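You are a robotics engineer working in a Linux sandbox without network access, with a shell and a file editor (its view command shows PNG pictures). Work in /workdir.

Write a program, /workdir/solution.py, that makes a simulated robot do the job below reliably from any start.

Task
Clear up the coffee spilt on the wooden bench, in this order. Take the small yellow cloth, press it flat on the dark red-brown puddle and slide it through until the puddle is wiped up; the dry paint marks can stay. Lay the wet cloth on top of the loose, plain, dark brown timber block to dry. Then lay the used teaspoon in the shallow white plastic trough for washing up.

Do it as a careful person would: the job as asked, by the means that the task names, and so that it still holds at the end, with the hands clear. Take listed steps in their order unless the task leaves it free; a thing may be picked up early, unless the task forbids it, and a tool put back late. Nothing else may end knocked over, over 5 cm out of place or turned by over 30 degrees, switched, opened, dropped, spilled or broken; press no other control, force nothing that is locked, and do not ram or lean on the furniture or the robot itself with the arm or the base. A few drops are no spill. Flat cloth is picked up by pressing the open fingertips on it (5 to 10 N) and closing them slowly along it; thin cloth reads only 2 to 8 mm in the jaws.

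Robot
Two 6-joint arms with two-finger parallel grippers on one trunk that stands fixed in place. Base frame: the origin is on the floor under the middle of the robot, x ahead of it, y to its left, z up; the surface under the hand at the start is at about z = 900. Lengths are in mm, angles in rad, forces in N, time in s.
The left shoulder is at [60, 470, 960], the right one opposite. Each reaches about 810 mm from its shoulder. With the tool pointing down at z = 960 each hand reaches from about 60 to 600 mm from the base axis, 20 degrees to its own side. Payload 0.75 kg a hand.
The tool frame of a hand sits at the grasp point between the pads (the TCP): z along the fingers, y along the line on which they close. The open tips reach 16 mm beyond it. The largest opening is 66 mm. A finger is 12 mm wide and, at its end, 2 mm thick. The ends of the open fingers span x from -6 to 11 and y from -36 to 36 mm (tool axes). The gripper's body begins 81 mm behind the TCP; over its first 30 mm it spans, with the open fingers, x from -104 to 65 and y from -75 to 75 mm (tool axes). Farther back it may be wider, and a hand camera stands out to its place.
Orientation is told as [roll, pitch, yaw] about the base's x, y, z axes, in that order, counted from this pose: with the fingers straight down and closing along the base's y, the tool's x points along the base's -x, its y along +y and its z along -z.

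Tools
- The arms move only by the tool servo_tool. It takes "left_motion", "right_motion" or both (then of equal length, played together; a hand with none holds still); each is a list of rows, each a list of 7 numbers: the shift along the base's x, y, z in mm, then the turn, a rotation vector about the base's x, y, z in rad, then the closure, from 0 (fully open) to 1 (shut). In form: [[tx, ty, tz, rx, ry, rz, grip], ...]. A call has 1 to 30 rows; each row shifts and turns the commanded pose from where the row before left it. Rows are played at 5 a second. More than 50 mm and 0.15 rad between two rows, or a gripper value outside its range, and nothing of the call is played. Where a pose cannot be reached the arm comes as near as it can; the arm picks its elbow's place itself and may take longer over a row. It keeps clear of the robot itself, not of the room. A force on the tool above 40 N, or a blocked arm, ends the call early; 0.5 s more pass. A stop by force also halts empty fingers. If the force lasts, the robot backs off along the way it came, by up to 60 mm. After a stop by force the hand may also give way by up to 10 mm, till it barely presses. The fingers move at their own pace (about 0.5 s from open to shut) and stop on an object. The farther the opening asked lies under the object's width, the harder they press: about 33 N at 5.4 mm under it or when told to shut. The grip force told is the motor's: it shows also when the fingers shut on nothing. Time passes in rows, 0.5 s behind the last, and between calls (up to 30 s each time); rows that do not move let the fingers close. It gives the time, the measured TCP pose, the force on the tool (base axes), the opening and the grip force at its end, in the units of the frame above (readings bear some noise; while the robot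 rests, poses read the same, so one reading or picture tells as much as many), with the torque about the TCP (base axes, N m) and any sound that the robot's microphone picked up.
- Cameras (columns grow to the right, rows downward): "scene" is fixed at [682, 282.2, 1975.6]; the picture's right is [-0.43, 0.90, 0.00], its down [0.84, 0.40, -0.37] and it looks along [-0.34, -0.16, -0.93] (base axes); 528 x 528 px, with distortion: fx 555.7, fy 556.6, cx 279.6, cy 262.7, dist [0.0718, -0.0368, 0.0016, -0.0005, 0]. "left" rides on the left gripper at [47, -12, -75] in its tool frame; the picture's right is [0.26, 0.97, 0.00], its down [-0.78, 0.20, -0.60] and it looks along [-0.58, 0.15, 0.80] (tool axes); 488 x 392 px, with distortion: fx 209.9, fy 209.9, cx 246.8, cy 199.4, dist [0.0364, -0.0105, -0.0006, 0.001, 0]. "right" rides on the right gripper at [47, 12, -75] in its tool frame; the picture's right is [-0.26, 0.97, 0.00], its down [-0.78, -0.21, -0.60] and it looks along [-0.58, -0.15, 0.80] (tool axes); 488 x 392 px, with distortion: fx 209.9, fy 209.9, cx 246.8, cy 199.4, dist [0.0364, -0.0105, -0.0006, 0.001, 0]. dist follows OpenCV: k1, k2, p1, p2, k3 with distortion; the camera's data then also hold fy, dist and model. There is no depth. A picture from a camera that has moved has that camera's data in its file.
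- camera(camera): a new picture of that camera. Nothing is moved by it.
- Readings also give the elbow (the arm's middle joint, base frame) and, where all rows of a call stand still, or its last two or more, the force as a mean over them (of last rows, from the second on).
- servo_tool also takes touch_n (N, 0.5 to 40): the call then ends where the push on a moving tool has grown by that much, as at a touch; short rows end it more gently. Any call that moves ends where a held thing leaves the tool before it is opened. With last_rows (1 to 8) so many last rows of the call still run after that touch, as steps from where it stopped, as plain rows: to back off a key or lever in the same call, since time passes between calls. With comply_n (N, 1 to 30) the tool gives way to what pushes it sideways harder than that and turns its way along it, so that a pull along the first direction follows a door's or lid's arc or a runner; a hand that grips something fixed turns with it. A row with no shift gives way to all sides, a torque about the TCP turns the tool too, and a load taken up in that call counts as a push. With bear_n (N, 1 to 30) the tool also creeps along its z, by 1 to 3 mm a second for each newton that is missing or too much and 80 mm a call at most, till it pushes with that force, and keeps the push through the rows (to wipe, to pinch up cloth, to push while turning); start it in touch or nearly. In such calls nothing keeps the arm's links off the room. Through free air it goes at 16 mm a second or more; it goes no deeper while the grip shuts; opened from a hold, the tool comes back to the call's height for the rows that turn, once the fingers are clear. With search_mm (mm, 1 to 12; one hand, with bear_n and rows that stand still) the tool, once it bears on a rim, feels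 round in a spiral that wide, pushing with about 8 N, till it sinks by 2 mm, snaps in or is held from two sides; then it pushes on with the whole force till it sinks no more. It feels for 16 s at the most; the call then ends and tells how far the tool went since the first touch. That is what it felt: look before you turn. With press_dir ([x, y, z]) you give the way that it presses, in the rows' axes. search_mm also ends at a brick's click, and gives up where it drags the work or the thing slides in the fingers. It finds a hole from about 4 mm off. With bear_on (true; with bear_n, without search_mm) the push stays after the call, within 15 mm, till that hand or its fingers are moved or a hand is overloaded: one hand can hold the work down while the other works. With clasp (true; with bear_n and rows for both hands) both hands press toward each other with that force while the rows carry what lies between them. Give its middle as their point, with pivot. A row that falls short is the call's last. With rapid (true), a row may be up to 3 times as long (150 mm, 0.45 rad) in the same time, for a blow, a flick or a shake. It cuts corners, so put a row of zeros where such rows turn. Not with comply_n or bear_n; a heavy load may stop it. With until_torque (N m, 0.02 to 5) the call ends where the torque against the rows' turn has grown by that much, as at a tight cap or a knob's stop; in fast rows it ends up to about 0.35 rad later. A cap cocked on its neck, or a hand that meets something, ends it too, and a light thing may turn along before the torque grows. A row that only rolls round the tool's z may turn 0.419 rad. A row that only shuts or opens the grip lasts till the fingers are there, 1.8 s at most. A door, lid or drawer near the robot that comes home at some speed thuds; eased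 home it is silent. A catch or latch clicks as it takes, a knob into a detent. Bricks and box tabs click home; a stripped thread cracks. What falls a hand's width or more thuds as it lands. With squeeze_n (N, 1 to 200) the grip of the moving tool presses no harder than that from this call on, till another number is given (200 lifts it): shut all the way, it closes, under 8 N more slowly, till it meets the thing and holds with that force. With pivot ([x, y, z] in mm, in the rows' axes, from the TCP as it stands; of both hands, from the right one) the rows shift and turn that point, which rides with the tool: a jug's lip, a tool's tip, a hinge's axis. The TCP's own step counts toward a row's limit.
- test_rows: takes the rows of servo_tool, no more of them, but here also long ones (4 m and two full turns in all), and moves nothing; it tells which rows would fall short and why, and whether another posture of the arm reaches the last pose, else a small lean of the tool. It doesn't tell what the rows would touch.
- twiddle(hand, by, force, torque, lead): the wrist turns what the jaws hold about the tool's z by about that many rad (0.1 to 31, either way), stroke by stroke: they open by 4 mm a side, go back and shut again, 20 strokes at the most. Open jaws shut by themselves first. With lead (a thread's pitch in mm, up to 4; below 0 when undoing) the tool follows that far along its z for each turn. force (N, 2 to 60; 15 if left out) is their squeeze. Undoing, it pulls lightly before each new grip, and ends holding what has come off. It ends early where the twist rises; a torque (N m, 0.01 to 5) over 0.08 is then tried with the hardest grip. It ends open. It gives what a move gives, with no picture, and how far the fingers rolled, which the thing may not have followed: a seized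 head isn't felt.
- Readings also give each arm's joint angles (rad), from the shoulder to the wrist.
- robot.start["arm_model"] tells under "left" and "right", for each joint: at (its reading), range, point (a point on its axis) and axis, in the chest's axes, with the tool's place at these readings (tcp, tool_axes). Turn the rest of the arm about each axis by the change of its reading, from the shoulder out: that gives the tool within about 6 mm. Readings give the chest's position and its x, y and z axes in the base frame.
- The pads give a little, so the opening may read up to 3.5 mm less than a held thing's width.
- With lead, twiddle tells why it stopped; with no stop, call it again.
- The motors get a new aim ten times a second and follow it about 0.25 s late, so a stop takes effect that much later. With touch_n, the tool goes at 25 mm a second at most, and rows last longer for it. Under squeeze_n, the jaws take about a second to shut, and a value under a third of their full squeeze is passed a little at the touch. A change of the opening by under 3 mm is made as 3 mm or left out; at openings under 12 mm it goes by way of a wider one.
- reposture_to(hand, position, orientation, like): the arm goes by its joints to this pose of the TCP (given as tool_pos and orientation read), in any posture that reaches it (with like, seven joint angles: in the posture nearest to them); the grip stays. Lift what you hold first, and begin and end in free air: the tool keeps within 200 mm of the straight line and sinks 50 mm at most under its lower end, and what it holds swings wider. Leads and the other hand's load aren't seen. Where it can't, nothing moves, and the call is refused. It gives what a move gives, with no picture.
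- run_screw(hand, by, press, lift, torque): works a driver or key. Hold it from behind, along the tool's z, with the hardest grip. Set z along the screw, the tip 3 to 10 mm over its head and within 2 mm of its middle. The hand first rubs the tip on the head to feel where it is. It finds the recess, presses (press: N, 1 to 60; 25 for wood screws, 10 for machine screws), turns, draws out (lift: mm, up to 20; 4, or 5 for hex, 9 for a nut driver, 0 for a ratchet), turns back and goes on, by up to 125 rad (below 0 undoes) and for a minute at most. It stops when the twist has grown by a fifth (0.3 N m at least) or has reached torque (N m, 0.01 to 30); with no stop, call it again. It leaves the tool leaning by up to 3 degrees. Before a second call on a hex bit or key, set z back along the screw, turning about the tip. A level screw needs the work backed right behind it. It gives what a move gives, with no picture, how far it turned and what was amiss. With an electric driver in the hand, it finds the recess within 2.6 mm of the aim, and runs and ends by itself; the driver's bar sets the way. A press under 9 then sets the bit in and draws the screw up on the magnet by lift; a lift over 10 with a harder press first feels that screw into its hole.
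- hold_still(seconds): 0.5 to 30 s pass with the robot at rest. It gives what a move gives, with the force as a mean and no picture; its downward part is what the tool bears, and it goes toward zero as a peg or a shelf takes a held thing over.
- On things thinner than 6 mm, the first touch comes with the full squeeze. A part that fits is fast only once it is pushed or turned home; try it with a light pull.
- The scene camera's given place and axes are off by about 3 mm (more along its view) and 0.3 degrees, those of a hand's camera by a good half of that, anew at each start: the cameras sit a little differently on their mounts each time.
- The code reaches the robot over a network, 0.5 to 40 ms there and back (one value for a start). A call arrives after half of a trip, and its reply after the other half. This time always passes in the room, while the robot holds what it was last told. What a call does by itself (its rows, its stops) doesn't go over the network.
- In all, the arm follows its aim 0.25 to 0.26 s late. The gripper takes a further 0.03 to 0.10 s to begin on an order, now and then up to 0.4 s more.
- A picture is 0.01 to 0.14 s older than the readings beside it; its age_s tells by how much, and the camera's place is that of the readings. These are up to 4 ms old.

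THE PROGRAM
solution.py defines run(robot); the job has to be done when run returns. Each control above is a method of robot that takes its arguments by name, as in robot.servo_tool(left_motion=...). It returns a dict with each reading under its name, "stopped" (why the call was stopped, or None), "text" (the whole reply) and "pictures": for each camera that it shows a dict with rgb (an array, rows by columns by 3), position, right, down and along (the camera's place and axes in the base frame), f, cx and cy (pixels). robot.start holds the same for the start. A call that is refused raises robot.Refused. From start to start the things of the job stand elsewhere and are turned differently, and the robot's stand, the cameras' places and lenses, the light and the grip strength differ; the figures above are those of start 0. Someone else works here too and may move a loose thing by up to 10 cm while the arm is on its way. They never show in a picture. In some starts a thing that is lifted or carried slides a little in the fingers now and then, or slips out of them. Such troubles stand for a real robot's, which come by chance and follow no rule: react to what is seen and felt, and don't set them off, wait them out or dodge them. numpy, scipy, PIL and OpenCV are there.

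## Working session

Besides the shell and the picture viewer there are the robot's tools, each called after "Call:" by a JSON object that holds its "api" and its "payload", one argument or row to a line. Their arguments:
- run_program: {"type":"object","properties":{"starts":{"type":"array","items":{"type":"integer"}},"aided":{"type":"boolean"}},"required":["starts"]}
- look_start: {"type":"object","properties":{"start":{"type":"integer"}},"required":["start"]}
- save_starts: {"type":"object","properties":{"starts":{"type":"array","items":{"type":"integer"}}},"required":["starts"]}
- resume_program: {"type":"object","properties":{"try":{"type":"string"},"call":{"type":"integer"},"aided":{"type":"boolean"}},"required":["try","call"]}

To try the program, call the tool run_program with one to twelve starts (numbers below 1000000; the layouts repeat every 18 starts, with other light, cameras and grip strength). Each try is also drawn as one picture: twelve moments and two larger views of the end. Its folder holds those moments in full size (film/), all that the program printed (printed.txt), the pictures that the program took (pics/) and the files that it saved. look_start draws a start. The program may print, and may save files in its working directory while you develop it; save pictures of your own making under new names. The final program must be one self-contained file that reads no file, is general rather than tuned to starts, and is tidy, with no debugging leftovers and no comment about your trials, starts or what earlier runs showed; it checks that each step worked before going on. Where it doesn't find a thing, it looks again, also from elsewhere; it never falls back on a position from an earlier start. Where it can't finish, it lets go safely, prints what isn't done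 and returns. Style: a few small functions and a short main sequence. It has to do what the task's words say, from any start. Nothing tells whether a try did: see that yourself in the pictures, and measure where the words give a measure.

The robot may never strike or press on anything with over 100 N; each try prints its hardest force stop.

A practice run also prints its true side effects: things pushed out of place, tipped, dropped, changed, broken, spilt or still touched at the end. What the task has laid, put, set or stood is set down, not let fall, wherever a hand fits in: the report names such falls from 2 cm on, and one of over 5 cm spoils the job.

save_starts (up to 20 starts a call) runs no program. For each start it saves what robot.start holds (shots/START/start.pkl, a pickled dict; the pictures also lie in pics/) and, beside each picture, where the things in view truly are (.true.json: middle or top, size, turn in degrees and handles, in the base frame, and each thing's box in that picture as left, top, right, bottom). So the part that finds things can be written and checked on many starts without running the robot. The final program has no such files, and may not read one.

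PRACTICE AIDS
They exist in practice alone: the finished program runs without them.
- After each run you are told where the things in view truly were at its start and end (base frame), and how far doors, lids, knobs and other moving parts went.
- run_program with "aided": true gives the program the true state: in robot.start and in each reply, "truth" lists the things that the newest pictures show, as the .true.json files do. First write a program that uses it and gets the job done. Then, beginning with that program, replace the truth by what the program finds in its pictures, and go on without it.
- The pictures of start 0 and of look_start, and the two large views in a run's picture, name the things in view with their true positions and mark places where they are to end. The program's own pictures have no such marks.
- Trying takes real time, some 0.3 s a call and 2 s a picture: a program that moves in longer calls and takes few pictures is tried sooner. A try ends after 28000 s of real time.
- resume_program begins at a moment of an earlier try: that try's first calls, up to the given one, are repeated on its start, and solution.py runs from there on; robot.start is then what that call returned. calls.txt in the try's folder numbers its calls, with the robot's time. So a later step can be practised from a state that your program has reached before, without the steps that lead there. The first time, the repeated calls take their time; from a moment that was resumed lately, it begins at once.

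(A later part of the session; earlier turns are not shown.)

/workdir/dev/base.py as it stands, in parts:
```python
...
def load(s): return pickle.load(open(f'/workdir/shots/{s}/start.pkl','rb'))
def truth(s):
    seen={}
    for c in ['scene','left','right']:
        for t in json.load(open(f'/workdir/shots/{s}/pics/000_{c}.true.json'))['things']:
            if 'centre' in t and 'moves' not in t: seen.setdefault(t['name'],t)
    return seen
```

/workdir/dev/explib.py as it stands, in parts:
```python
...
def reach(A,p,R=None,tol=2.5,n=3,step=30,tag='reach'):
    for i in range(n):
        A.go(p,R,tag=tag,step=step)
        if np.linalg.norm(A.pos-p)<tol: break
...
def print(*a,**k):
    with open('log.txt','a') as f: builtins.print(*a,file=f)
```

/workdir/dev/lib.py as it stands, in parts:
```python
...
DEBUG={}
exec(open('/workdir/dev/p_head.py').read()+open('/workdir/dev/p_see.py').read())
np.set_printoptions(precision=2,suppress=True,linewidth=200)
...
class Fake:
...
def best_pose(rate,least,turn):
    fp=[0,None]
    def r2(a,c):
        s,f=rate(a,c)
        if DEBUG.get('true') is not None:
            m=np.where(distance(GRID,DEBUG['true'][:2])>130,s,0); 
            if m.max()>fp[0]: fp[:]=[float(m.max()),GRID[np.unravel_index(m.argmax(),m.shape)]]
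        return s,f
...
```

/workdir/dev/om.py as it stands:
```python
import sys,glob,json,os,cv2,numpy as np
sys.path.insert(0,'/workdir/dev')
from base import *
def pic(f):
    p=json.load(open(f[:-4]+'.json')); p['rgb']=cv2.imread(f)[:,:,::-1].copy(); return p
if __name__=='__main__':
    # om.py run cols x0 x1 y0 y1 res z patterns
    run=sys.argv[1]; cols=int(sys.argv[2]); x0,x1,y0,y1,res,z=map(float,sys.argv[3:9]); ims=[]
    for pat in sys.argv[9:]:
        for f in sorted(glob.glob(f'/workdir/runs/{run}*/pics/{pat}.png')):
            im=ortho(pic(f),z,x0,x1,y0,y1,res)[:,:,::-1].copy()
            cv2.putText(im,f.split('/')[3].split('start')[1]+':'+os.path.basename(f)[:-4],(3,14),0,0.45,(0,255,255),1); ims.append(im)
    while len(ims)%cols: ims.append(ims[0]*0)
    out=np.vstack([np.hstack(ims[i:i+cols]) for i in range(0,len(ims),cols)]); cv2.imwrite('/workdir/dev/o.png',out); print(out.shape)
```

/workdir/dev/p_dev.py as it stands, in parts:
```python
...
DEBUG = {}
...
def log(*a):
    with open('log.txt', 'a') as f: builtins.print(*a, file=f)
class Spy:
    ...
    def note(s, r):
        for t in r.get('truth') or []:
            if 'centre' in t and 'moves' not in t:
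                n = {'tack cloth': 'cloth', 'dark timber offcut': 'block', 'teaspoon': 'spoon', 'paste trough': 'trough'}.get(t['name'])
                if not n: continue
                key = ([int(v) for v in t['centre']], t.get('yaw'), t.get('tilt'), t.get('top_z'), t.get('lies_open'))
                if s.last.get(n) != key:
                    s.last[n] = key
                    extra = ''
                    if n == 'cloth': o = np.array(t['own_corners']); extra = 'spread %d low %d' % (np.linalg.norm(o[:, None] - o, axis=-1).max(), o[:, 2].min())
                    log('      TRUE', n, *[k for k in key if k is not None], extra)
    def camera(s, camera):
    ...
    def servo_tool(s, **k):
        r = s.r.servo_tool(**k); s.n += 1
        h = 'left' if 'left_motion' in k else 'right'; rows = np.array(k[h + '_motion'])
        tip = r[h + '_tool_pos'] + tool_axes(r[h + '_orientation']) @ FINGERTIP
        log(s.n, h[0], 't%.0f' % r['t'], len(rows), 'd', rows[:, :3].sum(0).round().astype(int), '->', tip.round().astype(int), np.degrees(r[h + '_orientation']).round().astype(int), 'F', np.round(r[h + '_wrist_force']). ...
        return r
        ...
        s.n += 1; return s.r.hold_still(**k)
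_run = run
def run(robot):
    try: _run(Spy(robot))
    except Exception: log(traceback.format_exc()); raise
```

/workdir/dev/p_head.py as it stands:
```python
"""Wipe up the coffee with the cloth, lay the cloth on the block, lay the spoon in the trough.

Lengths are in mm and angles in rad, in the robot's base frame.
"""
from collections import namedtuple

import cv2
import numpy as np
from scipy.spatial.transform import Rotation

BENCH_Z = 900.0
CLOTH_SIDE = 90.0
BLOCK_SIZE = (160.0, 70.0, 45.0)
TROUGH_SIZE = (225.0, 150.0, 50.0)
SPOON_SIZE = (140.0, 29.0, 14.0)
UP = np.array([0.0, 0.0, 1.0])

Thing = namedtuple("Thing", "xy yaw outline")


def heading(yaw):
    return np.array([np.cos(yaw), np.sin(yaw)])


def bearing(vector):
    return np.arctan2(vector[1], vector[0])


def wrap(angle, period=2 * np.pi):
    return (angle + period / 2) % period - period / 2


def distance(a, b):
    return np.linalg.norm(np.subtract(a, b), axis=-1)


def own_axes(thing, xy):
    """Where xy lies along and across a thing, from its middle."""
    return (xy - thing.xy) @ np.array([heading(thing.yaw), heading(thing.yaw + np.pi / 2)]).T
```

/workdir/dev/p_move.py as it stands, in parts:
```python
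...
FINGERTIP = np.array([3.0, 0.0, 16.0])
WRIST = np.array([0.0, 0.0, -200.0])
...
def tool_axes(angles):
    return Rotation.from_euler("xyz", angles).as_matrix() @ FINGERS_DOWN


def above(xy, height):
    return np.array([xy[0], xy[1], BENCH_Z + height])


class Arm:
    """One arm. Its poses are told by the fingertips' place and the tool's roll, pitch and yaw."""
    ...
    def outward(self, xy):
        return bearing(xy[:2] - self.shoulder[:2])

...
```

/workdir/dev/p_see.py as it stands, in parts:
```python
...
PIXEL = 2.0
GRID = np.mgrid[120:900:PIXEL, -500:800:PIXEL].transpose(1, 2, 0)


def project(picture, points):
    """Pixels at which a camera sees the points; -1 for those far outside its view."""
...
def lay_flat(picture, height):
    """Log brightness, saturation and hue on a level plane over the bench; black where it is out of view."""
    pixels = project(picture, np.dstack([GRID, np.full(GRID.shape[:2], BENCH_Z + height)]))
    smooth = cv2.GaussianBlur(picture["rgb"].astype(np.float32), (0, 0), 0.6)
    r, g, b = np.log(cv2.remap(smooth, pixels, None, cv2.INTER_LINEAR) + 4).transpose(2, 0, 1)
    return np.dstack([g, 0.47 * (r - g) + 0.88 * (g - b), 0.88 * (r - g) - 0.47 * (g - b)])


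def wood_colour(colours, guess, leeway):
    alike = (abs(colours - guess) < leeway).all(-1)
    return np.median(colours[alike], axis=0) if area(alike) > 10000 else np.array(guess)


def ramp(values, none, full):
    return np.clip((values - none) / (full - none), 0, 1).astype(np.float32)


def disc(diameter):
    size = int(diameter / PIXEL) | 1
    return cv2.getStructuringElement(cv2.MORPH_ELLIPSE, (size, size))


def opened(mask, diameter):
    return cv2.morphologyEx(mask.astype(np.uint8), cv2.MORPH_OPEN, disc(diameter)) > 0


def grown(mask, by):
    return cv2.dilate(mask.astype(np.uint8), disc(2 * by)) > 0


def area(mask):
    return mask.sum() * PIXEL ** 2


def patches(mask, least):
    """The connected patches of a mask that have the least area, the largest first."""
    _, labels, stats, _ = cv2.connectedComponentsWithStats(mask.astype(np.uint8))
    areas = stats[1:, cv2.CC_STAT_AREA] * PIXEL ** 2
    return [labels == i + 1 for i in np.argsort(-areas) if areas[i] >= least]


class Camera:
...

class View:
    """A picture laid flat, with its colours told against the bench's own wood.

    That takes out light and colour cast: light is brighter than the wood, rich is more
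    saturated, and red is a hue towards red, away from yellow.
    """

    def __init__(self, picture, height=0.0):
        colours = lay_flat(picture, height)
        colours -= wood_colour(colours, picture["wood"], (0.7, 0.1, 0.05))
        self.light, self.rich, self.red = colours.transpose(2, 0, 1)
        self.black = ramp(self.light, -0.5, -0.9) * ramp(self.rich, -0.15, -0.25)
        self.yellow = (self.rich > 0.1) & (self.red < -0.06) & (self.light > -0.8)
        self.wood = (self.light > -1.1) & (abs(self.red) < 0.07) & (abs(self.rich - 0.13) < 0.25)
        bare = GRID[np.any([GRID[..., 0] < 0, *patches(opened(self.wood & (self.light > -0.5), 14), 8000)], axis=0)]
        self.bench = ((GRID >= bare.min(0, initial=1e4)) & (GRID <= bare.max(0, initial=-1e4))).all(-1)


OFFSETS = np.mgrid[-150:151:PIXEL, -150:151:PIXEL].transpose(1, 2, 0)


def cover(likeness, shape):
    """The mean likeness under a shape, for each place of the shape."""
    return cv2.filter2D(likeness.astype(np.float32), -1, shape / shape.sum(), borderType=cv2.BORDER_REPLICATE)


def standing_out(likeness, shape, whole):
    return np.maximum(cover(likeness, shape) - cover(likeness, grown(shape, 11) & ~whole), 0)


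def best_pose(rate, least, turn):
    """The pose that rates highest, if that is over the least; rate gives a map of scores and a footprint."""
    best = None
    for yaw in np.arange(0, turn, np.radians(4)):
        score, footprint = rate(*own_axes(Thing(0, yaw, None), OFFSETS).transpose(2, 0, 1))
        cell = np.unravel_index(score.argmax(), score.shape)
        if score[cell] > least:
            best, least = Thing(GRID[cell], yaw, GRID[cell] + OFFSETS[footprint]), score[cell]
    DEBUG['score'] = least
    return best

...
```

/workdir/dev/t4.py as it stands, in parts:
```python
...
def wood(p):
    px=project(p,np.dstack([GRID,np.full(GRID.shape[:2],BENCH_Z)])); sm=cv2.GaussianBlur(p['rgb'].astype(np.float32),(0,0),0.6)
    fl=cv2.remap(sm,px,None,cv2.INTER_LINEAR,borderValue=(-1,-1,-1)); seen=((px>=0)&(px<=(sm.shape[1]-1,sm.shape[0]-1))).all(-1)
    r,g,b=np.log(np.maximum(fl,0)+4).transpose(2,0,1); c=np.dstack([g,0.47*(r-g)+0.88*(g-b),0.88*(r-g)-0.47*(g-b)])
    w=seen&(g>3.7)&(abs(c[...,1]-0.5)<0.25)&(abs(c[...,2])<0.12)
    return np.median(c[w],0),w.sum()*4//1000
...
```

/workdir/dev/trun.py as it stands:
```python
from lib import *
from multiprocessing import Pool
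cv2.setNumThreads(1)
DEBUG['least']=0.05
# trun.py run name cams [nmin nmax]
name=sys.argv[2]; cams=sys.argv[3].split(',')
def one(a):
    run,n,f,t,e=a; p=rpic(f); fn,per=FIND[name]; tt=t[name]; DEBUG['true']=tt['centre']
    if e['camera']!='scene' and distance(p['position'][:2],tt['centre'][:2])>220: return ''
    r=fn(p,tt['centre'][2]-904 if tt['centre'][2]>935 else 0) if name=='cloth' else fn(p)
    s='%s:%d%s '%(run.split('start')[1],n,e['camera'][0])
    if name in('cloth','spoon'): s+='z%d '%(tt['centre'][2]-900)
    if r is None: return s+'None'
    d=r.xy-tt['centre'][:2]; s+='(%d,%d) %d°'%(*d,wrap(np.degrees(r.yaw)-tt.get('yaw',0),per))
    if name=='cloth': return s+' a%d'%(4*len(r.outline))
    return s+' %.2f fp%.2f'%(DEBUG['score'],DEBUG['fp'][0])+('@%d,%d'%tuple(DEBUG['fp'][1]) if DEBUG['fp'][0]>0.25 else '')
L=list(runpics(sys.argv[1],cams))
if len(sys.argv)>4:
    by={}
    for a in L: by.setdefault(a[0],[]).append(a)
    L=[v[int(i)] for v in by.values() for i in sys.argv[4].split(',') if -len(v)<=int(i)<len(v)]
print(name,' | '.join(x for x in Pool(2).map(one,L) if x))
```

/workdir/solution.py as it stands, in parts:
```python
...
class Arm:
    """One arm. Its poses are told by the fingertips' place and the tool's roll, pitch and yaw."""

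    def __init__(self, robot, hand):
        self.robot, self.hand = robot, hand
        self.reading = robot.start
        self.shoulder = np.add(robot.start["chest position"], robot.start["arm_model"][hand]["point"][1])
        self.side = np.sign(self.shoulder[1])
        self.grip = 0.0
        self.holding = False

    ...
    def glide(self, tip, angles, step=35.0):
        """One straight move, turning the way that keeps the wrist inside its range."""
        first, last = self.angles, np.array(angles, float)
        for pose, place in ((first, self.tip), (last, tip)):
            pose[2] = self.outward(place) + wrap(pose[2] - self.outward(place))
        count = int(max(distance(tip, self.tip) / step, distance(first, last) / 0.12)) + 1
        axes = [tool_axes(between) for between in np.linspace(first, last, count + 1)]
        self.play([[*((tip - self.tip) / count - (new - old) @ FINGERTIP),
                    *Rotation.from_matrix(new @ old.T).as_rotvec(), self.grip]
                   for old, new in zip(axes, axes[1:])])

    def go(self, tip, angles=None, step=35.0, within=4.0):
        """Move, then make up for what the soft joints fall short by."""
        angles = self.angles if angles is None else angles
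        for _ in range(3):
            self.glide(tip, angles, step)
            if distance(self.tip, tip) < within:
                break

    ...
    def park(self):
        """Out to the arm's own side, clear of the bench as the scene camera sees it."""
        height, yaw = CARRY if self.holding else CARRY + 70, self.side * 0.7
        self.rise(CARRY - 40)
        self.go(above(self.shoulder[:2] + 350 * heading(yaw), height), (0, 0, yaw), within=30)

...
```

```bash
cd /workdir/dev; cat > t6.py <<'E'
from lib import *
exec(open('p_move.py').read())
class R: pass
for s in range(18):
    t={}
    for k in range(s,78,18):
        for n,v in truth(k).items(): t.setdefault(n,v)
    r=R(); r.start=load(s); A=[Arm(r,'right'),Arm(r,'left')]; sp=t['teaspoon']; yaw0=np.radians(sp['yaw']); xy=np.array(sp['centre'][:2])-8*heading(yaw0); o=[]
    for a in A:
        yaw=a.outward(xy)+wrap(yaw0-a.outward(xy),np.pi); p=[tl for tl in np.arange(0,0.86,0.01) if distance(above(xy,5)+tool_axes((0,-tl,yaw))@(WRIST-FINGERTIP-[0,0,40]),a.shoulder)<=586]
        o.append('%s d%d rel%d pitch %s'%(a.hand[0],distance(xy,a.shoulder[:2]),np.degrees(wrap(yaw-a.outward(xy))),round(np.degrees(p[0])) if p else None))
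    tr=t.get('paste trough',{}); b=t['dark timber offcut']
    print(s,'spoon',sp['centre'][:2],sp['yaw'],*o,'| trough',tr.get('centre',[0,0])[:2],tr.get('yaw'),'block',b['centre'][:2],b['yaw'])
E
python3 t6.py | sed 's/\.0//g'
```

```text
0 spoon [291, -9] -64 r d520 rel51 pitch 0 l d523 rel0 pitch 0 | trough [324, -263] -45 block [308, 440] 139
1 spoon [292, 136] 105 r d642 rel36 pitch 26 l d414 rel-19 pitch 0 | trough [366, -94] -165 block [273, 330] -95
2 spoon [274, 135] 171 r d643 rel-78 pitch None l d402 rel47 pitch 0 | trough [331, -68] 170 block [356, 473] 120
3 spoon [292, 176] 115 r d680 rel45 pitch 44 l d382 rel-12 pitch 0 | trough [285, -128] -84 block [421, 456] -57
4 spoon [275, 180] 54 r d677 rel-17 pitch 30 l d363 rel-71 pitch 0 | trough [316, -146] 178 block [343, 436] -64
5 spoon [388, -11] 171 r d567 rel-62 pitch 10 l d587 rel46 pitch 13 | trough [359, -217] 18 block [451, 357] 149
6 spoon [255, 1] -70 r d515 rel41 pitch 0 l d499 rel-2 pitch 0 | trough [310, -192] 180 block [480, 447] 53
7 spoon [399, -35] 49 r d543 rel-3 pitch 0 l d610 rel-74 pitch None | trough [344, -253] -135 block [498, 428] 33
8 spoon [275, 83] -11 r d592 rel-80 pitch None l d437 rel50 pitch 0 | trough [348, -79] 84 block [287, 285] -161
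9 spoon [274, 81] 17 r d586 rel-52 pitch 14 l d442 rel79 pitch 0 | trough [354, -137] 177 block [391, 347] -179
10 spoon [269, 110] -26 r d617 rel83 pitch None l d409 rel34 pitch 0 | trough [288, -193] 80 block [498, 351] 90
11 spoon [288, 111] 109 r d618 rel40 pitch 21 l d433 rel-13 pitch 0 | trough [316, -211] -91 block [373, 316] -15
12 spoon [281, 189] -173 r d698 rel-63 pitch None l d361 rel57 pitch 0 | trough [351, -132] -25 block [356, 397] -121
13 spoon [317, 142] -81 r d670 rel31 pitch 32 l d409 rel-29 pitch 0 | trough [318, -149] -68 block [350, 500] -13
14 spoon [272, 12] 4 r d522 rel-63 pitch 0 l d501 rel70 pitch 0 | trough [345, -194] -167 block [428, 338] 66
15 spoon [264, 138] 72 r d633 rel0 pitch 19 l d395 rel-48 pitch 0 | trough [351, -201] 76 block [386, 483] -64
16 spoon [264, 83] -119 r d597 rel-8 pitch 11 l d433 rel-57 pitch 0 | trough [356, -114] 0 block [381, 389] -80
17 spoon [267, 148] -87 r d659 rel21 pitch 26 l d375 rel-30 pitch 0 | trough [0, 0] None block [342, 439] -67
```

```bash
cd /workdir/dev; cat > p_head.py <<'E'
"""Wipe up the coffee with the cloth, lay the cloth on the block, lay the spoon in the trough.

Lengths are in mm and angles in rad, in the robot's base frame; heights count from the bench.
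"""
from collections import namedtuple
from contextlib import suppress

import cv2
import numpy as np
from scipy.spatial.transform import Rotation

BENCH_Z = 900.0
BLOCK_SIZE = np.array([160.0, 70.0, 45.0])
TROUGH_SIZE = np.array([225.0, 150.0, 50.0])
SPOON_SIZE = np.array([140.0, 29.0, 14.0])

Thing = namedtuple("Thing", "xy yaw outline height", defaults=(None, 0.0))


class Upset(Exception):
    """This attempt at a step has gone wrong; another may work."""


class Stuck(Exception):
    """A step cannot be finished."""


def heading(yaw):
    return np.array([np.cos(yaw), np.sin(yaw)])


def wrap(angle, period=2 * np.pi):
    return (angle + period / 2) % period - period / 2


def distance(a, b):
    return np.linalg.norm(np.subtract(a, b), axis=-1)


def above(xy, height):
    return np.array([xy[0], xy[1], BENCH_Z + height])


def own_axes(thing, xy):
    """Where xy lies along and across a thing, from its middle."""
    return (xy - thing.xy) @ np.array([heading(thing.yaw), heading(thing.yaw + np.pi / 2)]).T


def within(thing, size, xy):
    return (abs(own_axes(thing, xy)) <= size[:2] / 2).all(-1)


def clearance(line, length, points):
    """How far a stretch of a line stays from the nearest of the points."""
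    along, across = own_axes(line, points).T
    return np.hypot(np.maximum(abs(along) - length / 2, 0), across).min(initial=1000)


E
python3 - <<'E'
s=open('p_see.py').read()
a=s.index('class View:')
head=s[:a].replace('''    pixels = project(picture, np.dstack([GRID, np.full(GRID.shape[:2], BENCH_Z + height)]))
''','''    pixels = project(picture, np.dstack([GRID, np.full(GRID.shape[:2], BENCH_Z + height)]))
    *foot, level = picture["position"]
    pixels[distance(GRID, foot) > 3.2 * (level - BENCH_Z - height)] = -1
''').replace('''black where it is out of view."""''','''black where not well in view."""''').replace('''GRID = np.mgrid[120:900:PIXEL, -500:800:PIXEL].transpose(1, 2, 0)
''','''GRID = np.mgrid[140:880:PIXEL, -480:800:PIXEL].transpose(1, 2, 0)
OFFSETS = np.mgrid[-150:151:PIXEL, -150:151:PIXEL].transpose(1, 2, 0)
''').replace('''def opened(mask, diameter):
    return cv2.morphologyEx(mask.astype(np.uint8), cv2.MORPH_OPEN, disc(diameter)) > 0


def grown(mask, by):
    return cv2.dilate(mask.astype(np.uint8), disc(2 * by)) > 0
''','''def morph(values, operation, diameter):
    return cv2.morphologyEx(values.astype(np.float32), operation, disc(diameter))


def grown(mask, by):
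    return morph(mask, cv2.MORPH_DILATE, 2 * by) > 0
''')
open('p_see.py','w').write(head+'''class View:
    """A picture laid flat, with its colours told against the bench's own wood.

    That takes out light and colour cast: light is brighter than the wood, rich is more
    saturated, and red is a hue towards red, away from yellow.
    """

    def __init__(self, picture, height=0.0):
        colours = lay_flat(picture, height)
        colours -= wood_colour(colours, picture["wood"], (0.7, 0.1, 0.05))
        self.light, self.rich, self.red = colours.transpose(2, 0, 1)
        self.wood = (self.light > -1.1) & (abs(self.rich - 0.13) < 0.25) & (abs(self.red) < 0.07)
        self.yellow = (self.light > -1.0) & (self.rich > -0.06) & (abs(self.red + 0.17) < 0.11)
        self.coffee = (self.light < -0.7) & (self.rich > 0.2) & (self.red > 0.18)
        self.hidden = (self.light < -0.6) & (self.rich < -0.2) | self.yellow


def cover(likeness, shape):
    """The mean likeness under a shape, for each place of the shape."""
    return cv2.filter2D(likeness.astype(np.float32), -1, shape / shape.sum(), borderType=cv2.BORDER_CONSTANT)


def best_pose(rate, least, turn):
    """The pose that rates highest, if that is over the least; rate gives a map of scores and a footprint."""
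    best = None
    for yaw in np.arange(0, turn, np.radians(4)):
        score, footprint = rate(*own_axes(Thing(0, yaw), OFFSETS).transpose(2, 0, 1))
        cell = np.unravel_index(score.argmax(), score.shape)
        if score[cell] > least:
            best, least = Thing(GRID[cell], yaw, GRID[cell] + OFFSETS[footprint]), score[cell]
    DEBUG['score'] = least
    return best


def see_box(picture, size, colour, expected):
    """A box's footprint has its colour both at the level of its top and at that of its foot.

    What the hand or the cloth hides does not count; the expected pose settles what that leaves open.
    """
    top, foot = View(picture, size[2]), View(picture)
    likeness = colour(top) * ~top.hidden * np.maximum(colour(foot), foot.hidden | (foot.light < -0.6))
    doubt = distance(GRID, expected.xy) / 1000 if expected else 0

    def rate(along, across):
        footprint = (abs(along) <= size[0] / 2) & (abs(across) <= size[1] / 2)
        inside, around = (cover(likeness, shape) / (cover(~top.hidden, shape) + 0.1)
                          for shape in (footprint, grown(footprint, 11) & ~footprint))
        return inside - around - doubt, footprint

    return best_pose(rate, DEBUG.get('least', 0.4), np.pi)


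def see_block(picture, expected=None):
    def brown(view):
        return (ramp(view.red, 0.02, 0.06) * ramp(view.red, 0.3, 0.2)
                * ramp(view.rich, -0.2, -0.1) * ramp(view.light, -1.5, -1.1))

    return see_box(picture, BLOCK_SIZE, brown, expected)


def see_trough(picture, expected=None):
    def white(view):
        return ramp(view.rich + 2 * view.red, -0.06, -0.16) * ramp(view.red, -0.16, -0.11)

    return see_box(picture, TROUGH_SIZE, white, expected)


def spoon_pose(slim, mirror, ground, least):
    """Where a slim handle meets a mirroring bowl that has free ground round it."""
    def rate(along, across):
        bowl = np.hypot((along - 47) / 23, across / 14) <= 1
        handle = (abs(along + 24) <= 44) & (abs(across) <= 3.5)
        whole = bowl | handle
        contrasts = [np.maximum(cover(likeness, part) - cover(likeness, grown(part, 11) & ~whole), 0)
                     for likeness, part in ((slim, handle), (mirror, bowl))]
        free = ramp(cover(ground, grown(bowl, 16) & ~grown(whole, 5)), 0.3, 0.8)
        return np.sqrt(contrasts[0] * contrasts[1]) * free, whole

    return best_pose(rate, DEBUG.get('least', least), 2 * np.pi)


def see_spoon(picture, not_at=()):
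    """On the bench the spoon is grey; unlike a paint mark, its bowl mirrors dark things too."""
    view = View(picture, SPOON_SIZE[2] / 2)
    slim = morph(ramp(view.rich, 0.02, -0.2) * ramp(view.red, -0.2, -0.12), cv2.MORPH_TOPHAT, 40)
    for xy in not_at:
        slim[distance(GRID, xy) < 40] = 0
    dark = (ramp(morph(view.light, cv2.MORPH_BLACKHAT, 30), 0.15, 0.4)
            * ramp(view.rich, 0.0, -0.15) * ramp(view.light, 0.3, 0.0))
    return spoon_pose(slim, slim * morph(dark, cv2.MORPH_DILATE, 18), view.wood, 0.3)


def see_spoon_in(trough, picture):
    """In the trough the spoon is darker than the floor round it."""
    view = View(picture, SPOON_SIZE[2] * 0.75)
    floor = within(trough, TROUGH_SIZE, GRID)
    dark = ramp(morph(view.light, cv2.MORPH_BLACKHAT, 40), 0.05, 0.35) * floor
    return spoon_pose(dark, dark, floor, 0.2)


def see_cloth(picture, block=None):
    """The cloth, on the block if a good part of it covers the block's top, else on the bench."""
    for height in (BLOCK_SIZE[2], 0.0) if block else (0.0,):
        yellow = View(picture, height + 6).yellow
        for patch in patches(morph(morph(yellow, cv2.MORPH_CLOSE, 6), cv2.MORPH_OPEN, 14), 1200)[:1]:
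            outline = GRID[patch]
            if not height or within(block, BLOCK_SIZE, outline).mean() > 0.3:
                return Thing(outline.mean(0), 0.0, outline, height)


def see_puddle(picture):
    view = View(picture)
    for patch in patches(view.coffee, 300):
        if view.wood[grown(patch, 20) & ~grown(patch, 8)].mean() > 0.7:
            return Thing(GRID[patch].mean(0), 0.0, GRID[patch])


def see_smears(picture, puddle, things, least):
    """Coffee left near the puddle's place; a thin film shows only as small, dark, saturated spots."""
    view = View(picture)
    near = distance(GRID, puddle.xy) < 75
    near[near] = [distance(things, xy).min(initial=1000) > 20 for xy in GRID[near]]
    film = ((morph(view.light, cv2.MORPH_BLACKHAT, 30) > 0.3) & (morph(view.rich, cv2.MORPH_TOPHAT, 30) > 0.17)
            & (view.rich > np.median(view.rich[near]) + 0.1))
    wet = near & (view.coffee | film)
    DEBUG['score'] = area(wet)
    if area(wet) >= least:
        return Thing(GRID[wet].mean(0), 0.0, GRID[wet])


''')
E
cat > p_move.py <<'E'
# ---------------------------------------------------------------- moving

FINGERS_DOWN = np.diag([-1.0, 1.0, -1.0])
FINGERTIP = np.array([3.0, 0.0, 16.0])
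WRIST = np.array([0.0, 0.0, -200.0])
WRIST_REACH = 586.0
MOST_LEAN = 0.85
OPENING = 66.0
EMPTY_WIDTH = 0.6
DOWN = [0, 0, -1]


def tool_axes(angles):
    return Rotation.from_euler("xyz", angles).as_matrix() @ FINGERS_DOWN


def leaning(lean, yaw):
    """Tool angles with the fingers pointing down and, by the lean, ahead along the yaw."""
    return np.array([0.0, -lean, yaw])


class Arm:
    """One arm. Its poses are told by the fingertips' place and the tool's roll, pitch and yaw."""

    def __init__(self, robot, hand):
        self.robot, self.hand, self.camera = robot, hand, Camera(robot, hand)
        self.reading = robot.start
        self.shoulder = np.add(robot.start["chest position"], robot.start["arm_model"][hand]["point"][1])
        self.side = np.sign(self.shoulder[1])
        self.grip = 0.0
        self.taken_from = None

    @property
    def angles(self):
        return np.array(self.reading[self.hand + "_orientation"], float)

    @property
    def tip(self):
        return self.reading[self.hand + "_tool_pos"] + tool_axes(self.angles) @ FINGERTIP

    @property
    def height(self):
        return self.tip[2] - BENCH_Z

    @property
    def width(self):
        return self.reading[self.hand + "_width"]

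    @property
    def holding(self):
        return self.taken_from is not None

    def outward(self, xy):
        return np.arctan2(xy[1] - self.shoulder[1], xy[0] - self.shoulder[0])

    def facing(self, xy, axis):
        """Of the two ways along an axis, the one that leads away from the shoulder."""
        return self.outward(xy) + wrap(axis - self.outward(xy), np.pi)

    def reaches(self, tip, angles):
        return distance(tip + tool_axes(angles) @ (WRIST - FINGERTIP), self.shoulder) <= WRIST_REACH

    def least_lean(self, tip, yaw):
        return next((lean for lean in np.arange(0, MOST_LEAN, 0.02) if self.reaches(tip, leaning(lean, yaw))), np.inf)

    def look(self):
        """A picture from the hand, without the part that shut fingers hide."""
        picture = self.camera.look()
        if self.holding:
            picture["rgb"] = picture["rgb"][:int(project(picture, self.tip)[1])]
        return picture

    def play(self, rows, **options):
        rows = np.array(rows, float)
        for first in range(0, len(rows), 30):
            self.reading = self.robot.servo_tool(**{self.hand + "_motion": rows[first:first + 30].tolist()}, **options)
            if self.holding and self.width < EMPTY_WIDTH:
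                self.taken_from = None
                raise Upset("the fingers are empty")
            if self.reading["stopped"]:
                raise Upset(self.reading["stopped"])

    def shift(self, by, step, **options):
        count = int(np.linalg.norm(by) / step) + 1
        self.play([[*np.divide(by, count), 0, 0, 0, self.grip]] * count, **options)

    def glide(self, tip, angles, step):
        """One straight move, turning the way that keeps the wrist inside its range."""
        first, last = self.angles, np.array(angles, float)
        for pose, place in ((first, self.tip), (last, tip)):
            pose[2] = self.outward(place) + wrap(pose[2] - self.outward(place))
        count = int(max(distance(tip, self.tip) / step, distance(first, last) / 0.12)) + 1
        axes = [tool_axes(between) for between in np.linspace(first, last, count + 1)]
        self.play([[*((tip - self.tip) / count - (new - old) @ FINGERTIP),
                    *Rotation.from_matrix(new @ old.T).as_rotvec(), self.grip]
                   for old, new in zip(axes, axes[1:])])

    def go(self, tip, angles, step=30.0, leeway=4.0):
        """Move, then make up for what the soft joints fall short by."""
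        for _ in range(3):
            self.glide(tip, angles, step)
            if distance(self.tip, tip) < leeway:
                break

    def rise(self, height):
        if self.height < height - 10:
            self.go(above(self.tip, height), self.angles, step=15, leeway=15)

    def park(self):
        """Out to the arm's own side, clear of the bench as the scene camera sees it."""
        yaw = self.side * 0.7
        place = above(self.shoulder[:2] + 350 * heading(yaw), 150 if self.holding else 220)
        if distance(self.tip, place) > 40:
            self.rise(110)
            self.go(place, leaning(0, yaw), leeway=30)

    def survey(self, turn):
        """A picture from high over the bench, looking inward by the turn."""
        yaw = -self.side * turn
        self.jaws(OPENING)
        self.go(above(self.shoulder[:2] + 350 * heading(yaw), 250), leaning(0, yaw), leeway=30)
        picture = self.look()
        self.park()
        return picture

    def press(self, force, depth):
        """Sink by up to about the depth, till the fingers bear on something with the force."""
        self.play([[0, 0, 0, 0, 0, 0, self.grip]] * int(6 + depth / 3), bear_n=force, press_dir=DOWN)

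    def jaws(self, opening, rows=1, **options):
        grips = np.linspace(self.grip, 1 - opening / OPENING, rows + 1)[1:]
        self.grip, self.taken_from = grips[-1], None
        self.play([[0, 0, 0, 0, 0, 0, grip] for grip in grips], **options)

    def take(self, rows, **options):
        """Shut the fingers; from here on, a move that finds them empty is an upset."""
        self.jaws(0, rows, **options)
        self.taken_from = self.tip, self.angles

    def let_go(self, opening):
        self.jaws(opening, rows=6)
        self.rise(self.height + 80)

    def put_back(self):
        if self.holding:
            tip, angles = self.taken_from
            self.rise(110)
            self.go(above(tip, 110), angles, leeway=20)
            self.go(tip + (0, 0, 25), angles, step=12)
            self.press(3, 25)
            self.let_go(30)


class Station:
    """The two arms and the scene camera."""

    def __init__(self, robot):
        self.arms = self.left, self.right = Arm(robot, "left"), Arm(robot, "right")
        self.scene = Camera(robot, "scene")

    def overview(self):
        for arm in self.arms:
            arm.park()
        return self.scene.look()

    def pictures(self):
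        yield self.overview()
        for arm in self.arms:
            for turn in () if arm.holding else (0.2, 0.9):
                yield arm.survey(turn)
        yield self.overview()

    def find(self, name, see, *hints):
        """Look for a thing with the scene camera, then from each free hand."""
        for picture in self.pictures():
            thing = see(picture, *hints)
            if thing:
                return thing
        raise Stuck(f"the {name} is nowhere to be seen")


E
cat > p_job.py <<'E'
# ---------------------------------------------------------------- the job

ATTEMPTS = 8
PINCH_SPAN = 74.0
STROKE = 110.0
SPOON_LEAN = 0.38
SPOON_OPENING = 32.0


def pinch_place(arm, cloth, block):
    """Where and at which yaw the open fingertips land on two edges of the cloth, nearest to its middle.

    Pinched from its edges, the cloth comes up with all its layers. On the block, the fingers
    close along the block's length, so that both stay on its top.
    """
    if cloth.height:
        xy = cloth.outline[within(block, BLOCK_SIZE - 20, cloth.outline)].mean(0)
        return xy, arm.facing(xy, block.yaw + np.pi / 2)
    options = []
    for yaw in arm.outward(cloth.xy) + np.radians(np.arange(-50, 51, 3)):
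        along, across = own_axes(Thing(cloth.xy, yaw), cloth.outline).T
        for back in range(0, int(-along.min()), 2):
            band = across[abs(along + back) < 2]
            if len(band) and np.ptp(band) <= DEBUG.get('span', PINCH_SPAN):
                xy = cloth.xy - back * heading(yaw) + (band.min() + band.max()) / 2 * heading(yaw + np.pi / 2)
                beyond_reach = arm.least_lean(above(xy, 20), yaw) > MOST_LEAN
                options.append((distance(xy, cloth.xy) + 100 * beyond_reach, xy, yaw))
                break
    return min(options, key=lambda option: option[0], default=(0, cloth.xy, arm.outward(cloth.xy)))[1:]


def over_cloth(arm, cloth, block, back, height, **options):
    xy, yaw = pinch_place(arm, cloth, block)
    lean = min(arm.least_lean(above(xy, cloth.height + 20), yaw), MOST_LEAN)
    arm.go(above(xy - back * heading(yaw), cloth.height + height), leaning(lean, yaw), **options)


def take_cloth(station, block=None):
    arm = station.left
    cloth = station.find("cloth", see_cloth, block)
    arm.jaws(OPENING)
    for _ in range(3):
        over_cloth(arm, cloth, block, 30, 95, leeway=20)
        over_cloth(arm, cloth, block, 15, 50, leeway=8)
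        cloth, earlier = see_cloth(arm.look(), block) or cloth, cloth
        if distance(cloth.xy, earlier.xy) < 25:
            break
    over_cloth(arm, cloth, block, 0, 20, step=12)
    arm.press(DEBUG.get('pinch', 6), 20)
    arm.take(12, bear_n=DEBUG.get('pinch', 6), press_dir=DOWN, squeeze_n=200)
    arm.shift([*(-15 * heading(arm.angles[2])), 50], step=10)
    arm.go(above(arm.tip[:2] - 45 * heading(arm.angles[2]), cloth.height + 100), arm.angles, leeway=20)


def loose_things(picture):
    """The points of the bench that the block, the spoon and the trough take up."""
    things = see_block(picture), see_spoon(picture), see_trough(picture)
    return np.vstack([np.empty((0, 2))] + [thing.outline for thing in things if thing])


def wipe(arm, xy, things):
    """Strokes side by side through xy, all one way with the cloth trailing, along the clearest line."""
    turn = max(np.radians(np.arange(-110, 111, 10)),
               key=lambda turn: min(clearance(Thing(xy, arm.outward(xy) + turn), 140, things), 80) - 3 * abs(turn))
    yaw = arm.outward(xy) + turn
    for lane in (0, 15, -15, 0):
        start = xy + 42 * heading(yaw) + lane * heading(yaw + np.pi / 2)
        arm.go(above(start + 35 * heading(yaw), 85), leaning(0, yaw), leeway=15)
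        arm.go(above(start, 16), leaning(0, yaw), step=15, leeway=10)
        arm.press(4, 0)
        arm.shift([*(-STROKE * heading(yaw)), 0], step=10, bear_n=4, press_dir=DOWN)
        arm.rise(85)


def wipe_up_puddle(station):
    puddle = wet = station.find("puddle", see_puddle)
    for attempt in range(ATTEMPTS):
        with suppress(Upset):
            things = loose_things(station.overview())
            if not station.left.holding:
                take_cloth(station)
            wipe(station.left, wet.xy, things)
            wet = see_smears(station.overview(), puddle, things, least=25 + 40 * attempt)
            if not wet:
                return
    raise Stuck("coffee is left on the bench")


def line_up(arm, see, box, back, height):
    """Look at the near end of the block or the trough from above, and follow it if it has been moved."""
    for _ in range(3):
        yaw = arm.facing(box.xy, box.yaw)
        arm.go(above(box.xy - back * heading(yaw), height), leaning(0, yaw), leeway=15)
        box, earlier = see(arm.look(), box) or box, box
        if distance(box.xy, earlier.xy) < 25:
            break
    return box


def lay_cloth(arm, block):
    top = BLOCK_SIZE[2]
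    block = line_up(arm, see_block, block, 45, top + 95)
    yaw = arm.facing(block.xy, block.yaw)
    xy = block.xy - 10 * heading(yaw)
    arm.go(above(xy, top + 95), leaning(0, yaw), leeway=8)
    arm.go(above(xy, top + 20), leaning(0, yaw), step=12, leeway=6)
    arm.press(2, 35)
    if arm.height < top - 10:
        raise Upset("the block is not under the cloth")
    arm.go(above(xy, top + 12), leaning(0, yaw), step=10, leeway=6)
    arm.let_go(60)


def lies_on(block, cloth):
    middle = BLOCK_SIZE - (60, 30, 0)
    return cloth and cloth.height and within(block, middle, cloth.xy)


def put_cloth_on_block(station):
    block = None
    for _ in range(ATTEMPTS):
        with suppress(Upset):
            block = station.find("block", see_block, block)
            if not station.left.holding:
                if lies_on(block, station.find("cloth", see_cloth, block)):
                    return
                take_cloth(station, block)
            lay_cloth(station.left, block)
    raise Stuck("the cloth does not stay on the block")


def spoon_grip(arm, spoon):
    """Where the arm takes the spoon's handle, and the lean and yaw for it."""
    xy = spoon.xy - 8 * heading(spoon.yaw)
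    yaw = arm.facing(xy, spoon.yaw)
    return xy, arm.least_lean(above(xy, 40), yaw), yaw


def hover(arm, xy, lean, yaw, gap, **options):
    """The fingers point at a spot just short of xy from a gap away, so the hand's camera has xy in full view."""
    angles = leaning(lean, yaw)
    arm.go(above(xy, 0) + tool_axes(angles) @ (22, 0, -gap), angles, **options)


def take_spoon(arm, spoon, mistaken):
    yaw = arm.outward(spoon.xy)
    arm.jaws(OPENING)
    hover(arm, spoon.xy, min(arm.least_lean(above(spoon.xy, 110), yaw), 0.6), yaw, 125, leeway=20)
    seen = see_spoon(arm.look())
    if not seen:
        mistaken.append(spoon.xy)
        raise Upset("that is no spoon")
    arm.jaws(SPOON_OPENING)
    for gaps in (90, 42), (42,), (42,):
        if not seen or distance(seen.xy, spoon.xy) > 35 or spoon_grip(arm, seen)[1] > MOST_LEAN:
            break
        spoon = seen
        for gap in gaps:
            hover(arm, *spoon_grip(arm, spoon), gap, leeway=gap / 6)
        seen = see_spoon(arm.look())
        if seen and distance(seen.xy, spoon.xy) < 15 and abs(wrap(seen.yaw - spoon.yaw, np.pi)) < 0.2:
            return close_on_spoon(arm, seen)
    raise Upset("the spoon has been moved")


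def close_on_spoon(arm, spoon):
    """A light squeeze holds the flat handle by its edges; a hard one would flip it."""
    xy, lean, yaw = spoon_grip(arm, spoon)
    arm.go(above(xy, 18), leaning(min(lean, MOST_LEAN), yaw), step=12, leeway=3)
    arm.press(2, 20)
    arm.take(3, squeeze_n=10)
    arm.shift([0, 0, 0], step=1)
    if arm.width > 12:
        arm.let_go(SPOON_OPENING)
        raise Upset("the fingers missed the handle")
    arm.rise(80)


def spoon_angles(arm, place):
    """The tool angles at which the held spoon lies level along a place's axis."""
    return leaning(min(-arm.taken_from[1][1], SPOON_LEAN), arm.facing(place.xy, place.yaw))


def lay_spoon(arm, place, clear_height):
    """Down gently from the height at which it may meet something; let go only on the ground."""
    angles = spoon_angles(arm, place)
    arm.go(above(place.xy, 85), angles, leeway=8)
    arm.go(above(place.xy, clear_height), angles, step=12, leeway=6)
    arm.press(3, clear_height)
    if arm.height > 25:
        raise Upset("something is in the spoon's way")
    arm.let_go(SPOON_OPENING - 4)


def handover_place(giver, taker, picture, things):
    """A bare spot of the bench from which the taker can have a spoon that the giver has laid there."""
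    bare = morph(View(picture).wood, cv2.MORPH_CLOSE, 40) > 0
    taken = np.vstack([GRID[~bare & grown(bare, 4)], things])
    options = []
    for xy in GRID[::6, ::6][bare[::6, ::6]]:
        if all(distance(xy, arm.shoulder[:2]) < 660 for arm in (giver, taker)):
            for turn in (0, 0.3, -0.3):
                place = Thing(xy, taker.outward(xy) + turn)
                lean = taker.least_lean(above(xy, 40), place.yaw)
                if lean < SPOON_LEAN - 0.06 and giver.least_lean(above(xy, 60), giver.facing(xy, place.yaw)) == 0:
                    options.append((min(clearance(place, SPOON_SIZE[0], taken), 45) - 80 * lean - abs(turn), place))
    if not options:
        raise Stuck("there is no room to pass the spoon from one hand to the other")
    return max(options, key=lambda option: option[0])[1]


def serves(arm, trough):
    return arm.least_lean(above(trough.xy, 85), arm.facing(trough.xy, trough.yaw)) == 0


def put_spoon_in_trough(station):
    """The hand that reaches the spoon best takes it, and passes it on if the trough is beyond its reach."""
    trough, mistaken = None, []
    for _ in range(ATTEMPTS + 2):
        with suppress(Upset):
            trough = station.find("trough", see_trough, trough)
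            picture = station.overview()
            arm = next((arm for arm in station.arms if arm.holding), None)
            if not arm:
                if see_spoon_in(trough, picture):
                    return
                spoon = station.find("spoon", see_spoon, mistaken)
                arm = min(station.arms, key=lambda arm: spoon_grip(arm, spoon)[1] + SPOON_LEAN * (not serves(arm, trough)))
                take_spoon(arm, spoon, mistaken)
            if serves(arm, trough):
                lay_spoon(arm, line_up(arm, see_trough, trough, 80, 95), TROUGH_SIZE[2] + 15)
            else:
                other = station.right if arm is station.left else station.left
                lay_spoon(arm, handover_place(arm, other, picture, trough.outline), 25)
    raise Stuck("the spoon is not in the trough")


STEPS = (("wiping up the puddle", wipe_up_puddle),
         ("laying the cloth on the block", put_cloth_on_block),
         ("laying the spoon in the trough", put_spoon_in_trough))


def run(robot):
    station = Station(robot)
    for number, (_, step) in enumerate(STEPS):
        try:
            step(station)
        except (Stuck, Upset, robot.Refused) as why:
            print(f"Stopped, as {why}. Not done: " + "; ".join(name for name, _ in STEPS[number:]))
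            break
    for arm in station.arms:
        with suppress(Upset, robot.Refused):
            arm.put_back()
            arm.park()
E
python3 - <<'E'
s=open('p_dev.py').read()
s=s.replace("""            if 'centre' in t and 'moves' not in t:
""","""            if 'top' in t and t['name'] == 'paste trough': t = {'centre': t['top'], **t}
            if 'centre' in t and 'moves' not in t:
""").replace("""                if s.last.get(n) != key:""","""                if n == 'trough': key = (key[0][:2], key[1])
                if s.last.get(n) != key:""").replace("""                    if n == 'cloth': o = np.array(t['own_corners']); extra = 'spread %d low %d' % (np.linalg.norm(o[:, None] - o, axis=-1).max(), o[:, 2].min())""","""                    if n == 'cloth' and 'own_corners' in t: o = np.array(t['own_corners']); extra = 'spread %d low %d' % (np.linalg.norm(o[:, None] - o, axis=-1).max(), o[:, 2].min())""")
s=s.replace("_run = run\n","""def _spy(f):
    def g(*a, **k):
        DEBUG.pop('score', None); t = f(*a, **k)
        log('   SAW', f.__name__, None if t is None else '%s %d° h%d a%d' % (t.xy.round(), np.degrees(t.yaw), t.height, 0 if t.outline is None else 4 * len(t.outline)), '%.2f' % DEBUG.pop('score', 0)); return t
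    return g
for _n in 'see_block see_trough see_spoon see_spoon_in see_cloth see_puddle see_smears handover_place'.split(): globals()[_n] = _spy(globals()[_n])
def _step(f):
    def g(*a, **k):
        log('== ' + f.__name__); return f(*a, **k)
    return g
for _n in 'take_cloth wipe lay_cloth take_spoon close_on_spoon lay_spoon'.split(): globals()[_n] = _step(globals()[_n])
Upset.__init__ = lambda s, *a: log('!! UPSET', *a)
Stuck.__init__ = lambda s, *a: log('!! STUCK', *a)
_run = run
""").replace("    try: _run(Spy(robot))\n","""    v = int(robot.start['pictures']['scene']['f'] * 10) % 4
    DEBUG['span'], DEBUG['pinch'] = [(74, 6), (60, 6), (74, 9), (60, 9)][v]; log('== VARIANT', DEBUG)
    try: _run(Spy(robot))
""")
open('p_dev.py','w').write(s)
E
cat > mk.sh <<'E'
cd /workdir/dev; cat p_head.py p_see.py p_move.py p_job.py p_dev.py > ../solution.py; python3 -m py_compile ../solution.py && echo built
E
sh mk.sh
python3 - <<'E'
s=open('trun.py').read()
s=s.replace("""    r=fn(p,tt['centre'][2]-904 if tt['centre'][2]>935 else 0) if name=='cloth' else fn(p)
""","""    th=lambda k: Thing(np.array(t[k]['centre'][:2])+[6,-6],np.radians(t[k]['yaw']))
    hand=e['camera']!='scene'
    if name=='cloth' and tt['centre'][2]>975: return ''
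    if hand and name in('block','trough'): p['rgb']=p['rgb'][:152]
    r=fn(p,th('block')) if name=='cloth' else fn(p,th(name)) if hand and name!='spoon' else fn(p)
""").replace("> 220","> 130").replace(">220",">(130 if name in('block','trough') else 220)")
open('trun.py','w').write(s)
E
python3 trun.py 011 trough scene 0; python3 trun.py 011 block scene 0,-1;  python3 trun.py 011 block left; python3 trun.py 011 trough right; python3 trun.py 011 cloth left
```

```text
built
trough 0:4s (164,-215) 41° 0.59 fp0.59@488,-478 | 12:3s (-3,2) 1° 0.74 fp0.57@768,-440 | 3:3s (-23,-42) 88° 0.56 fp0.53@140,414 | 4:3s (-2,8) -2° 0.72 fp0.56@302,-464 | 8:4s (-206,323) 28° 0.69 fp0.69@142,244 | 9:4s (-6,1) -1° 0.70 fp0.53@482,-410
block 0:4s (-2,0) 1° 0.72 fp0.06 | 0:133s (0,2) 1° 0.46 fp0.10 | 12:3s (-4,-1) 1° 0.78 fp0.22 | 12:89s (-4,1) 1° 0.42 fp0.22 | 3:3s (7,6) 1° 0.75 fp0.12 | 3:117s (9,6) 1° 0.37 fp0.12 | 4:3s (1,6) 0° 0.61 fp0.13 | 4:116s (1,4) 0° 0.30 fp0.13 | 8:4s (3,7) 1° 0.73 fp0.11 | 8:132s (1,11) 9° 0.42 fp0.11 | 9:4s (-9,3) -1° 0.76 fp0.12 | 9:81s (-7,3) -1° 0.52 fp0.11
block 0:86l (-8,-2) -3° 0.39 fp0.04 | 0:93l (-8,-2) -3° 0.45 fp0.18 | 12:22l None | 12:26l None | 12:31l (-2,-5) 1° 0.20 fp0.00 | 12:79l (-4,1) 1° 0.68 fp0.06 | 12:86l (-6,3) 5° 0.41 fp0.19 | 3:72l (-1,8) -3° 0.32 fp0.11 | 3:79l (-1,8) -3° 0.40 fp0.30@362,572 | 4:69l (-53,86) 0° 0.40 fp0.09 | 4:76l (-5,-4) 4° 0.48 fp0.29@276,548 | 8:32l None | 8:85l (-1,1) 1° 0.47 fp0.05 | 8:92l (-3,1) 1° 0.54 fp0.14 | 9:70l (3,1) -1° 0.52 fp0.04 | 9:78l (3,1) -1° 0.48 fp0.09
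trough 0:122r (-22,-21) 85° 0.69 fp0.01 | 0:129r (-22,-21) 85° 0.69 fp0.03
cloth 0:9l z2 (-17,12) 0° a5596 | 0:24l z2 (-8,3) 0° a7420 | 0:27l z2 (-6,2) 0° a6376 | 0:93l z54 (-2,0) 0° a6632 | 12:8l z2 (-12,3) 0° a6428 | 12:22l z2 (-1,5) 0° a7188 | 12:26l z2 (-3,4) 0° a6268 | 12:86l z58 (1,7) 0° a3612 | 3:9l z2 (-11,6) 0° a6668 | 3:14l z2 (-32,18) 0° a2760 | 3:79l z52 (3,2) 0° a6060 | 4:7l z2 (-3,3) 0° a8464 | 4:10l z2 (-28,25) 0° a2264 | 4:76l z55 (-3,-8) 0° a6544 | 4:85l z55 None | 8:9l z2 (-6,3) 0° a6912 | 8:24l z2 (0,2) 0° a7196 | 8:27l z2 (0,4) 0° a6532 | 8:92l z56 (0,6) 0° a6384 | 8:102l z56 None | 8:106l z56 None | 8:110l z56 None | 8:113l z56 None | 8:116l z56 None | 8:121l z56 None | 8:129l z56 None | 9:9l z2 (-5,0) 0° a7604 | 9:15l z2 (-17,8) 0° a4504 | 9:78l z54 (6,2) 0° a5432
```

```bash
cd /workdir/dev; python3 - <<'E'
s=open('p_see.py').read()
s=s.replace("self.hidden = (self.light < -0.6) & (self.rich < -0.2) | self.yellow","self.hidden = self.yellow | (self.rich < -0.2) & (self.light + 3 * self.rich < -1.25)")
s=s.replace("""    likeness = colour(top) * ~top.hidden * np.maximum(colour(foot), foot.hidden | (foot.light < -0.6))
    doubt = distance(GRID, expected.xy) / 1000 if expected else 0

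    def rate(along, across):
        footprint = (abs(along) <= size[0] / 2) & (abs(across) <= size[1] / 2)
        inside, around = (cover(likeness, shape) / (cover(~top.hidden, shape) + 0.1)
                          for shape in (footprint, grown(footprint, 11) & ~footprint))
        return inside - around - doubt, footprint
""","""    shown = ~grown(top.hidden, 3)
    likeness = colour(top) * np.maximum(colour(foot), foot.hidden | (foot.light < -0.6))

    def rate(yaw, along, across):
        footprint = (abs(along) <= size[0] / 2) & (abs(across) <= size[1] / 2)
        rim = grown(footprint, 11) & ~footprint
        score = sum(cover(fit * shown, shape) / (cover(shown, shape) + 0.04)
                    for fit, shape in ((likeness, footprint), (1 - likeness, rim))) - 1
        if expected:
            score -= distance(GRID, expected.xy) / 1000 + abs(wrap(yaw - expected.yaw, np.pi)) / 5
        return score, footprint
""").replace("rate(*own_axes","rate(yaw, *own_axes").replace("    def rate(along, across):\n        bowl","    def rate(_, along, across):\n        bowl").replace("> 3.2 * (level","> 4 * (level")
open('p_see.py','w').write(s)
s=open('lib.py').read()
s=s.replace("def r2(a,c):\n        s,f=rate(a,c)","def r2(*a):\n        s,f=rate(*a)")
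open('lib.py','w').write(s)
E
python3 trun.py 011 trough scene 0; python3 trun.py 011 block scene 0,-1;  python3 trun.py 011 block left; python3 trun.py 011 trough right; python3 tsee.py block trough cloth
```

```text
trough 0:4s (164,-215) 41° 0.59 fp0.59@488,-478 | 12:3s (-3,2) 1° 0.75 fp0.52@768,-440 | 3:3s (7,2) 0° 0.60 fp0.20 | 4:3s (-2,8) -2° 0.72 fp0.52@300,-464 | 8:4s (-10,9) 0° 0.61 fp0.32@502,-480 | 9:4s (-4,1) -1° 0.71 fp0.51@482,-410
block 0:4s (-2,0) 1° 0.71 fp0.14 | 0:133s (0,2) 1° 0.49 fp0.17 | 12:3s (-4,-1) 1° 0.79 fp0.19 | 12:89s (-4,1) 1° 0.46 fp0.20 | 3:3s (7,6) 1° 0.75 fp0.07 | 3:117s (9,6) 1° 0.39 fp0.08 | 4:3s (1,6) 0° 0.60 fp0.07 | 4:116s (1,4) 0° 0.32 fp0.08 | 8:4s (5,7) 1° 0.69 fp0.11 | 8:132s (1,11) 9° 0.45 fp0.16 | 9:4s (-9,3) -1° 0.76 fp0.05 | 9:81s (-7,3) -1° 0.61 fp0.04
block 0:86l (-8,-2) -3° 0.39 fp0.00 | 0:93l (-8,-2) -3° 0.44 fp0.08 | 12:22l None | 12:26l None | 12:31l (-2,-5) 1° 0.13 fp0.00 | 12:79l (-6,1) 1° 0.69 fp0.03 | 12:86l (-4,1) 1° 0.39 fp0.16 | 3:72l (-1,8) -3° 0.28 fp0.06 | 3:79l (-1,8) -3° 0.43 fp0.21 | 4:69l (-51,82) 0° 0.38 fp0.05 | 4:76l (-7,-8) 0° 0.53 fp0.23 | 8:32l None | 8:85l (-1,1) 1° 0.44 fp0.00 | 8:92l (-3,1) 1° 0.58 fp0.06 | 9:70l (3,1) -1° 0.49 fp0.00 | 9:78l (3,-1) -1° 0.49 fp0.01
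trough 0:122r (12,-1) 1° 0.51 fp0.00 | 0:129r (12,-1) 1° 0.50 fp0.00
block 78 / 78 err [ 5.92 10.34 16.64] score [0.41 0.55 0.58 0.71 0.8 ] t 1.27
   bad: 
trough 64 / 74 err [ 7.81 14.42 19.65] score [0.49 0.53 0.54 0.62 0.78] t 1.26
   bad: 0(270,41° 0.59 @488,-478) 5(294,18° 0.66 @490,-480) 10(23,0° 0.67) 26(415,84° 0.71 @494,-468) 29(309,89° 0.57 @482,-472) 43(272,45° 0.62 @494,-480) 49(325,68° 0.58 @500,-418) 56(26,2° 0.60) 64(47,88° 0.55) 68(318,13° 0.67 @488,-478)
cloth 77 / 78 err [ 6.03 10.44 12.62] score [8696.  8810.4 8878.4 9100.  9592. ] t 0.03
   bad: 19(20,0° 8916.00)
```

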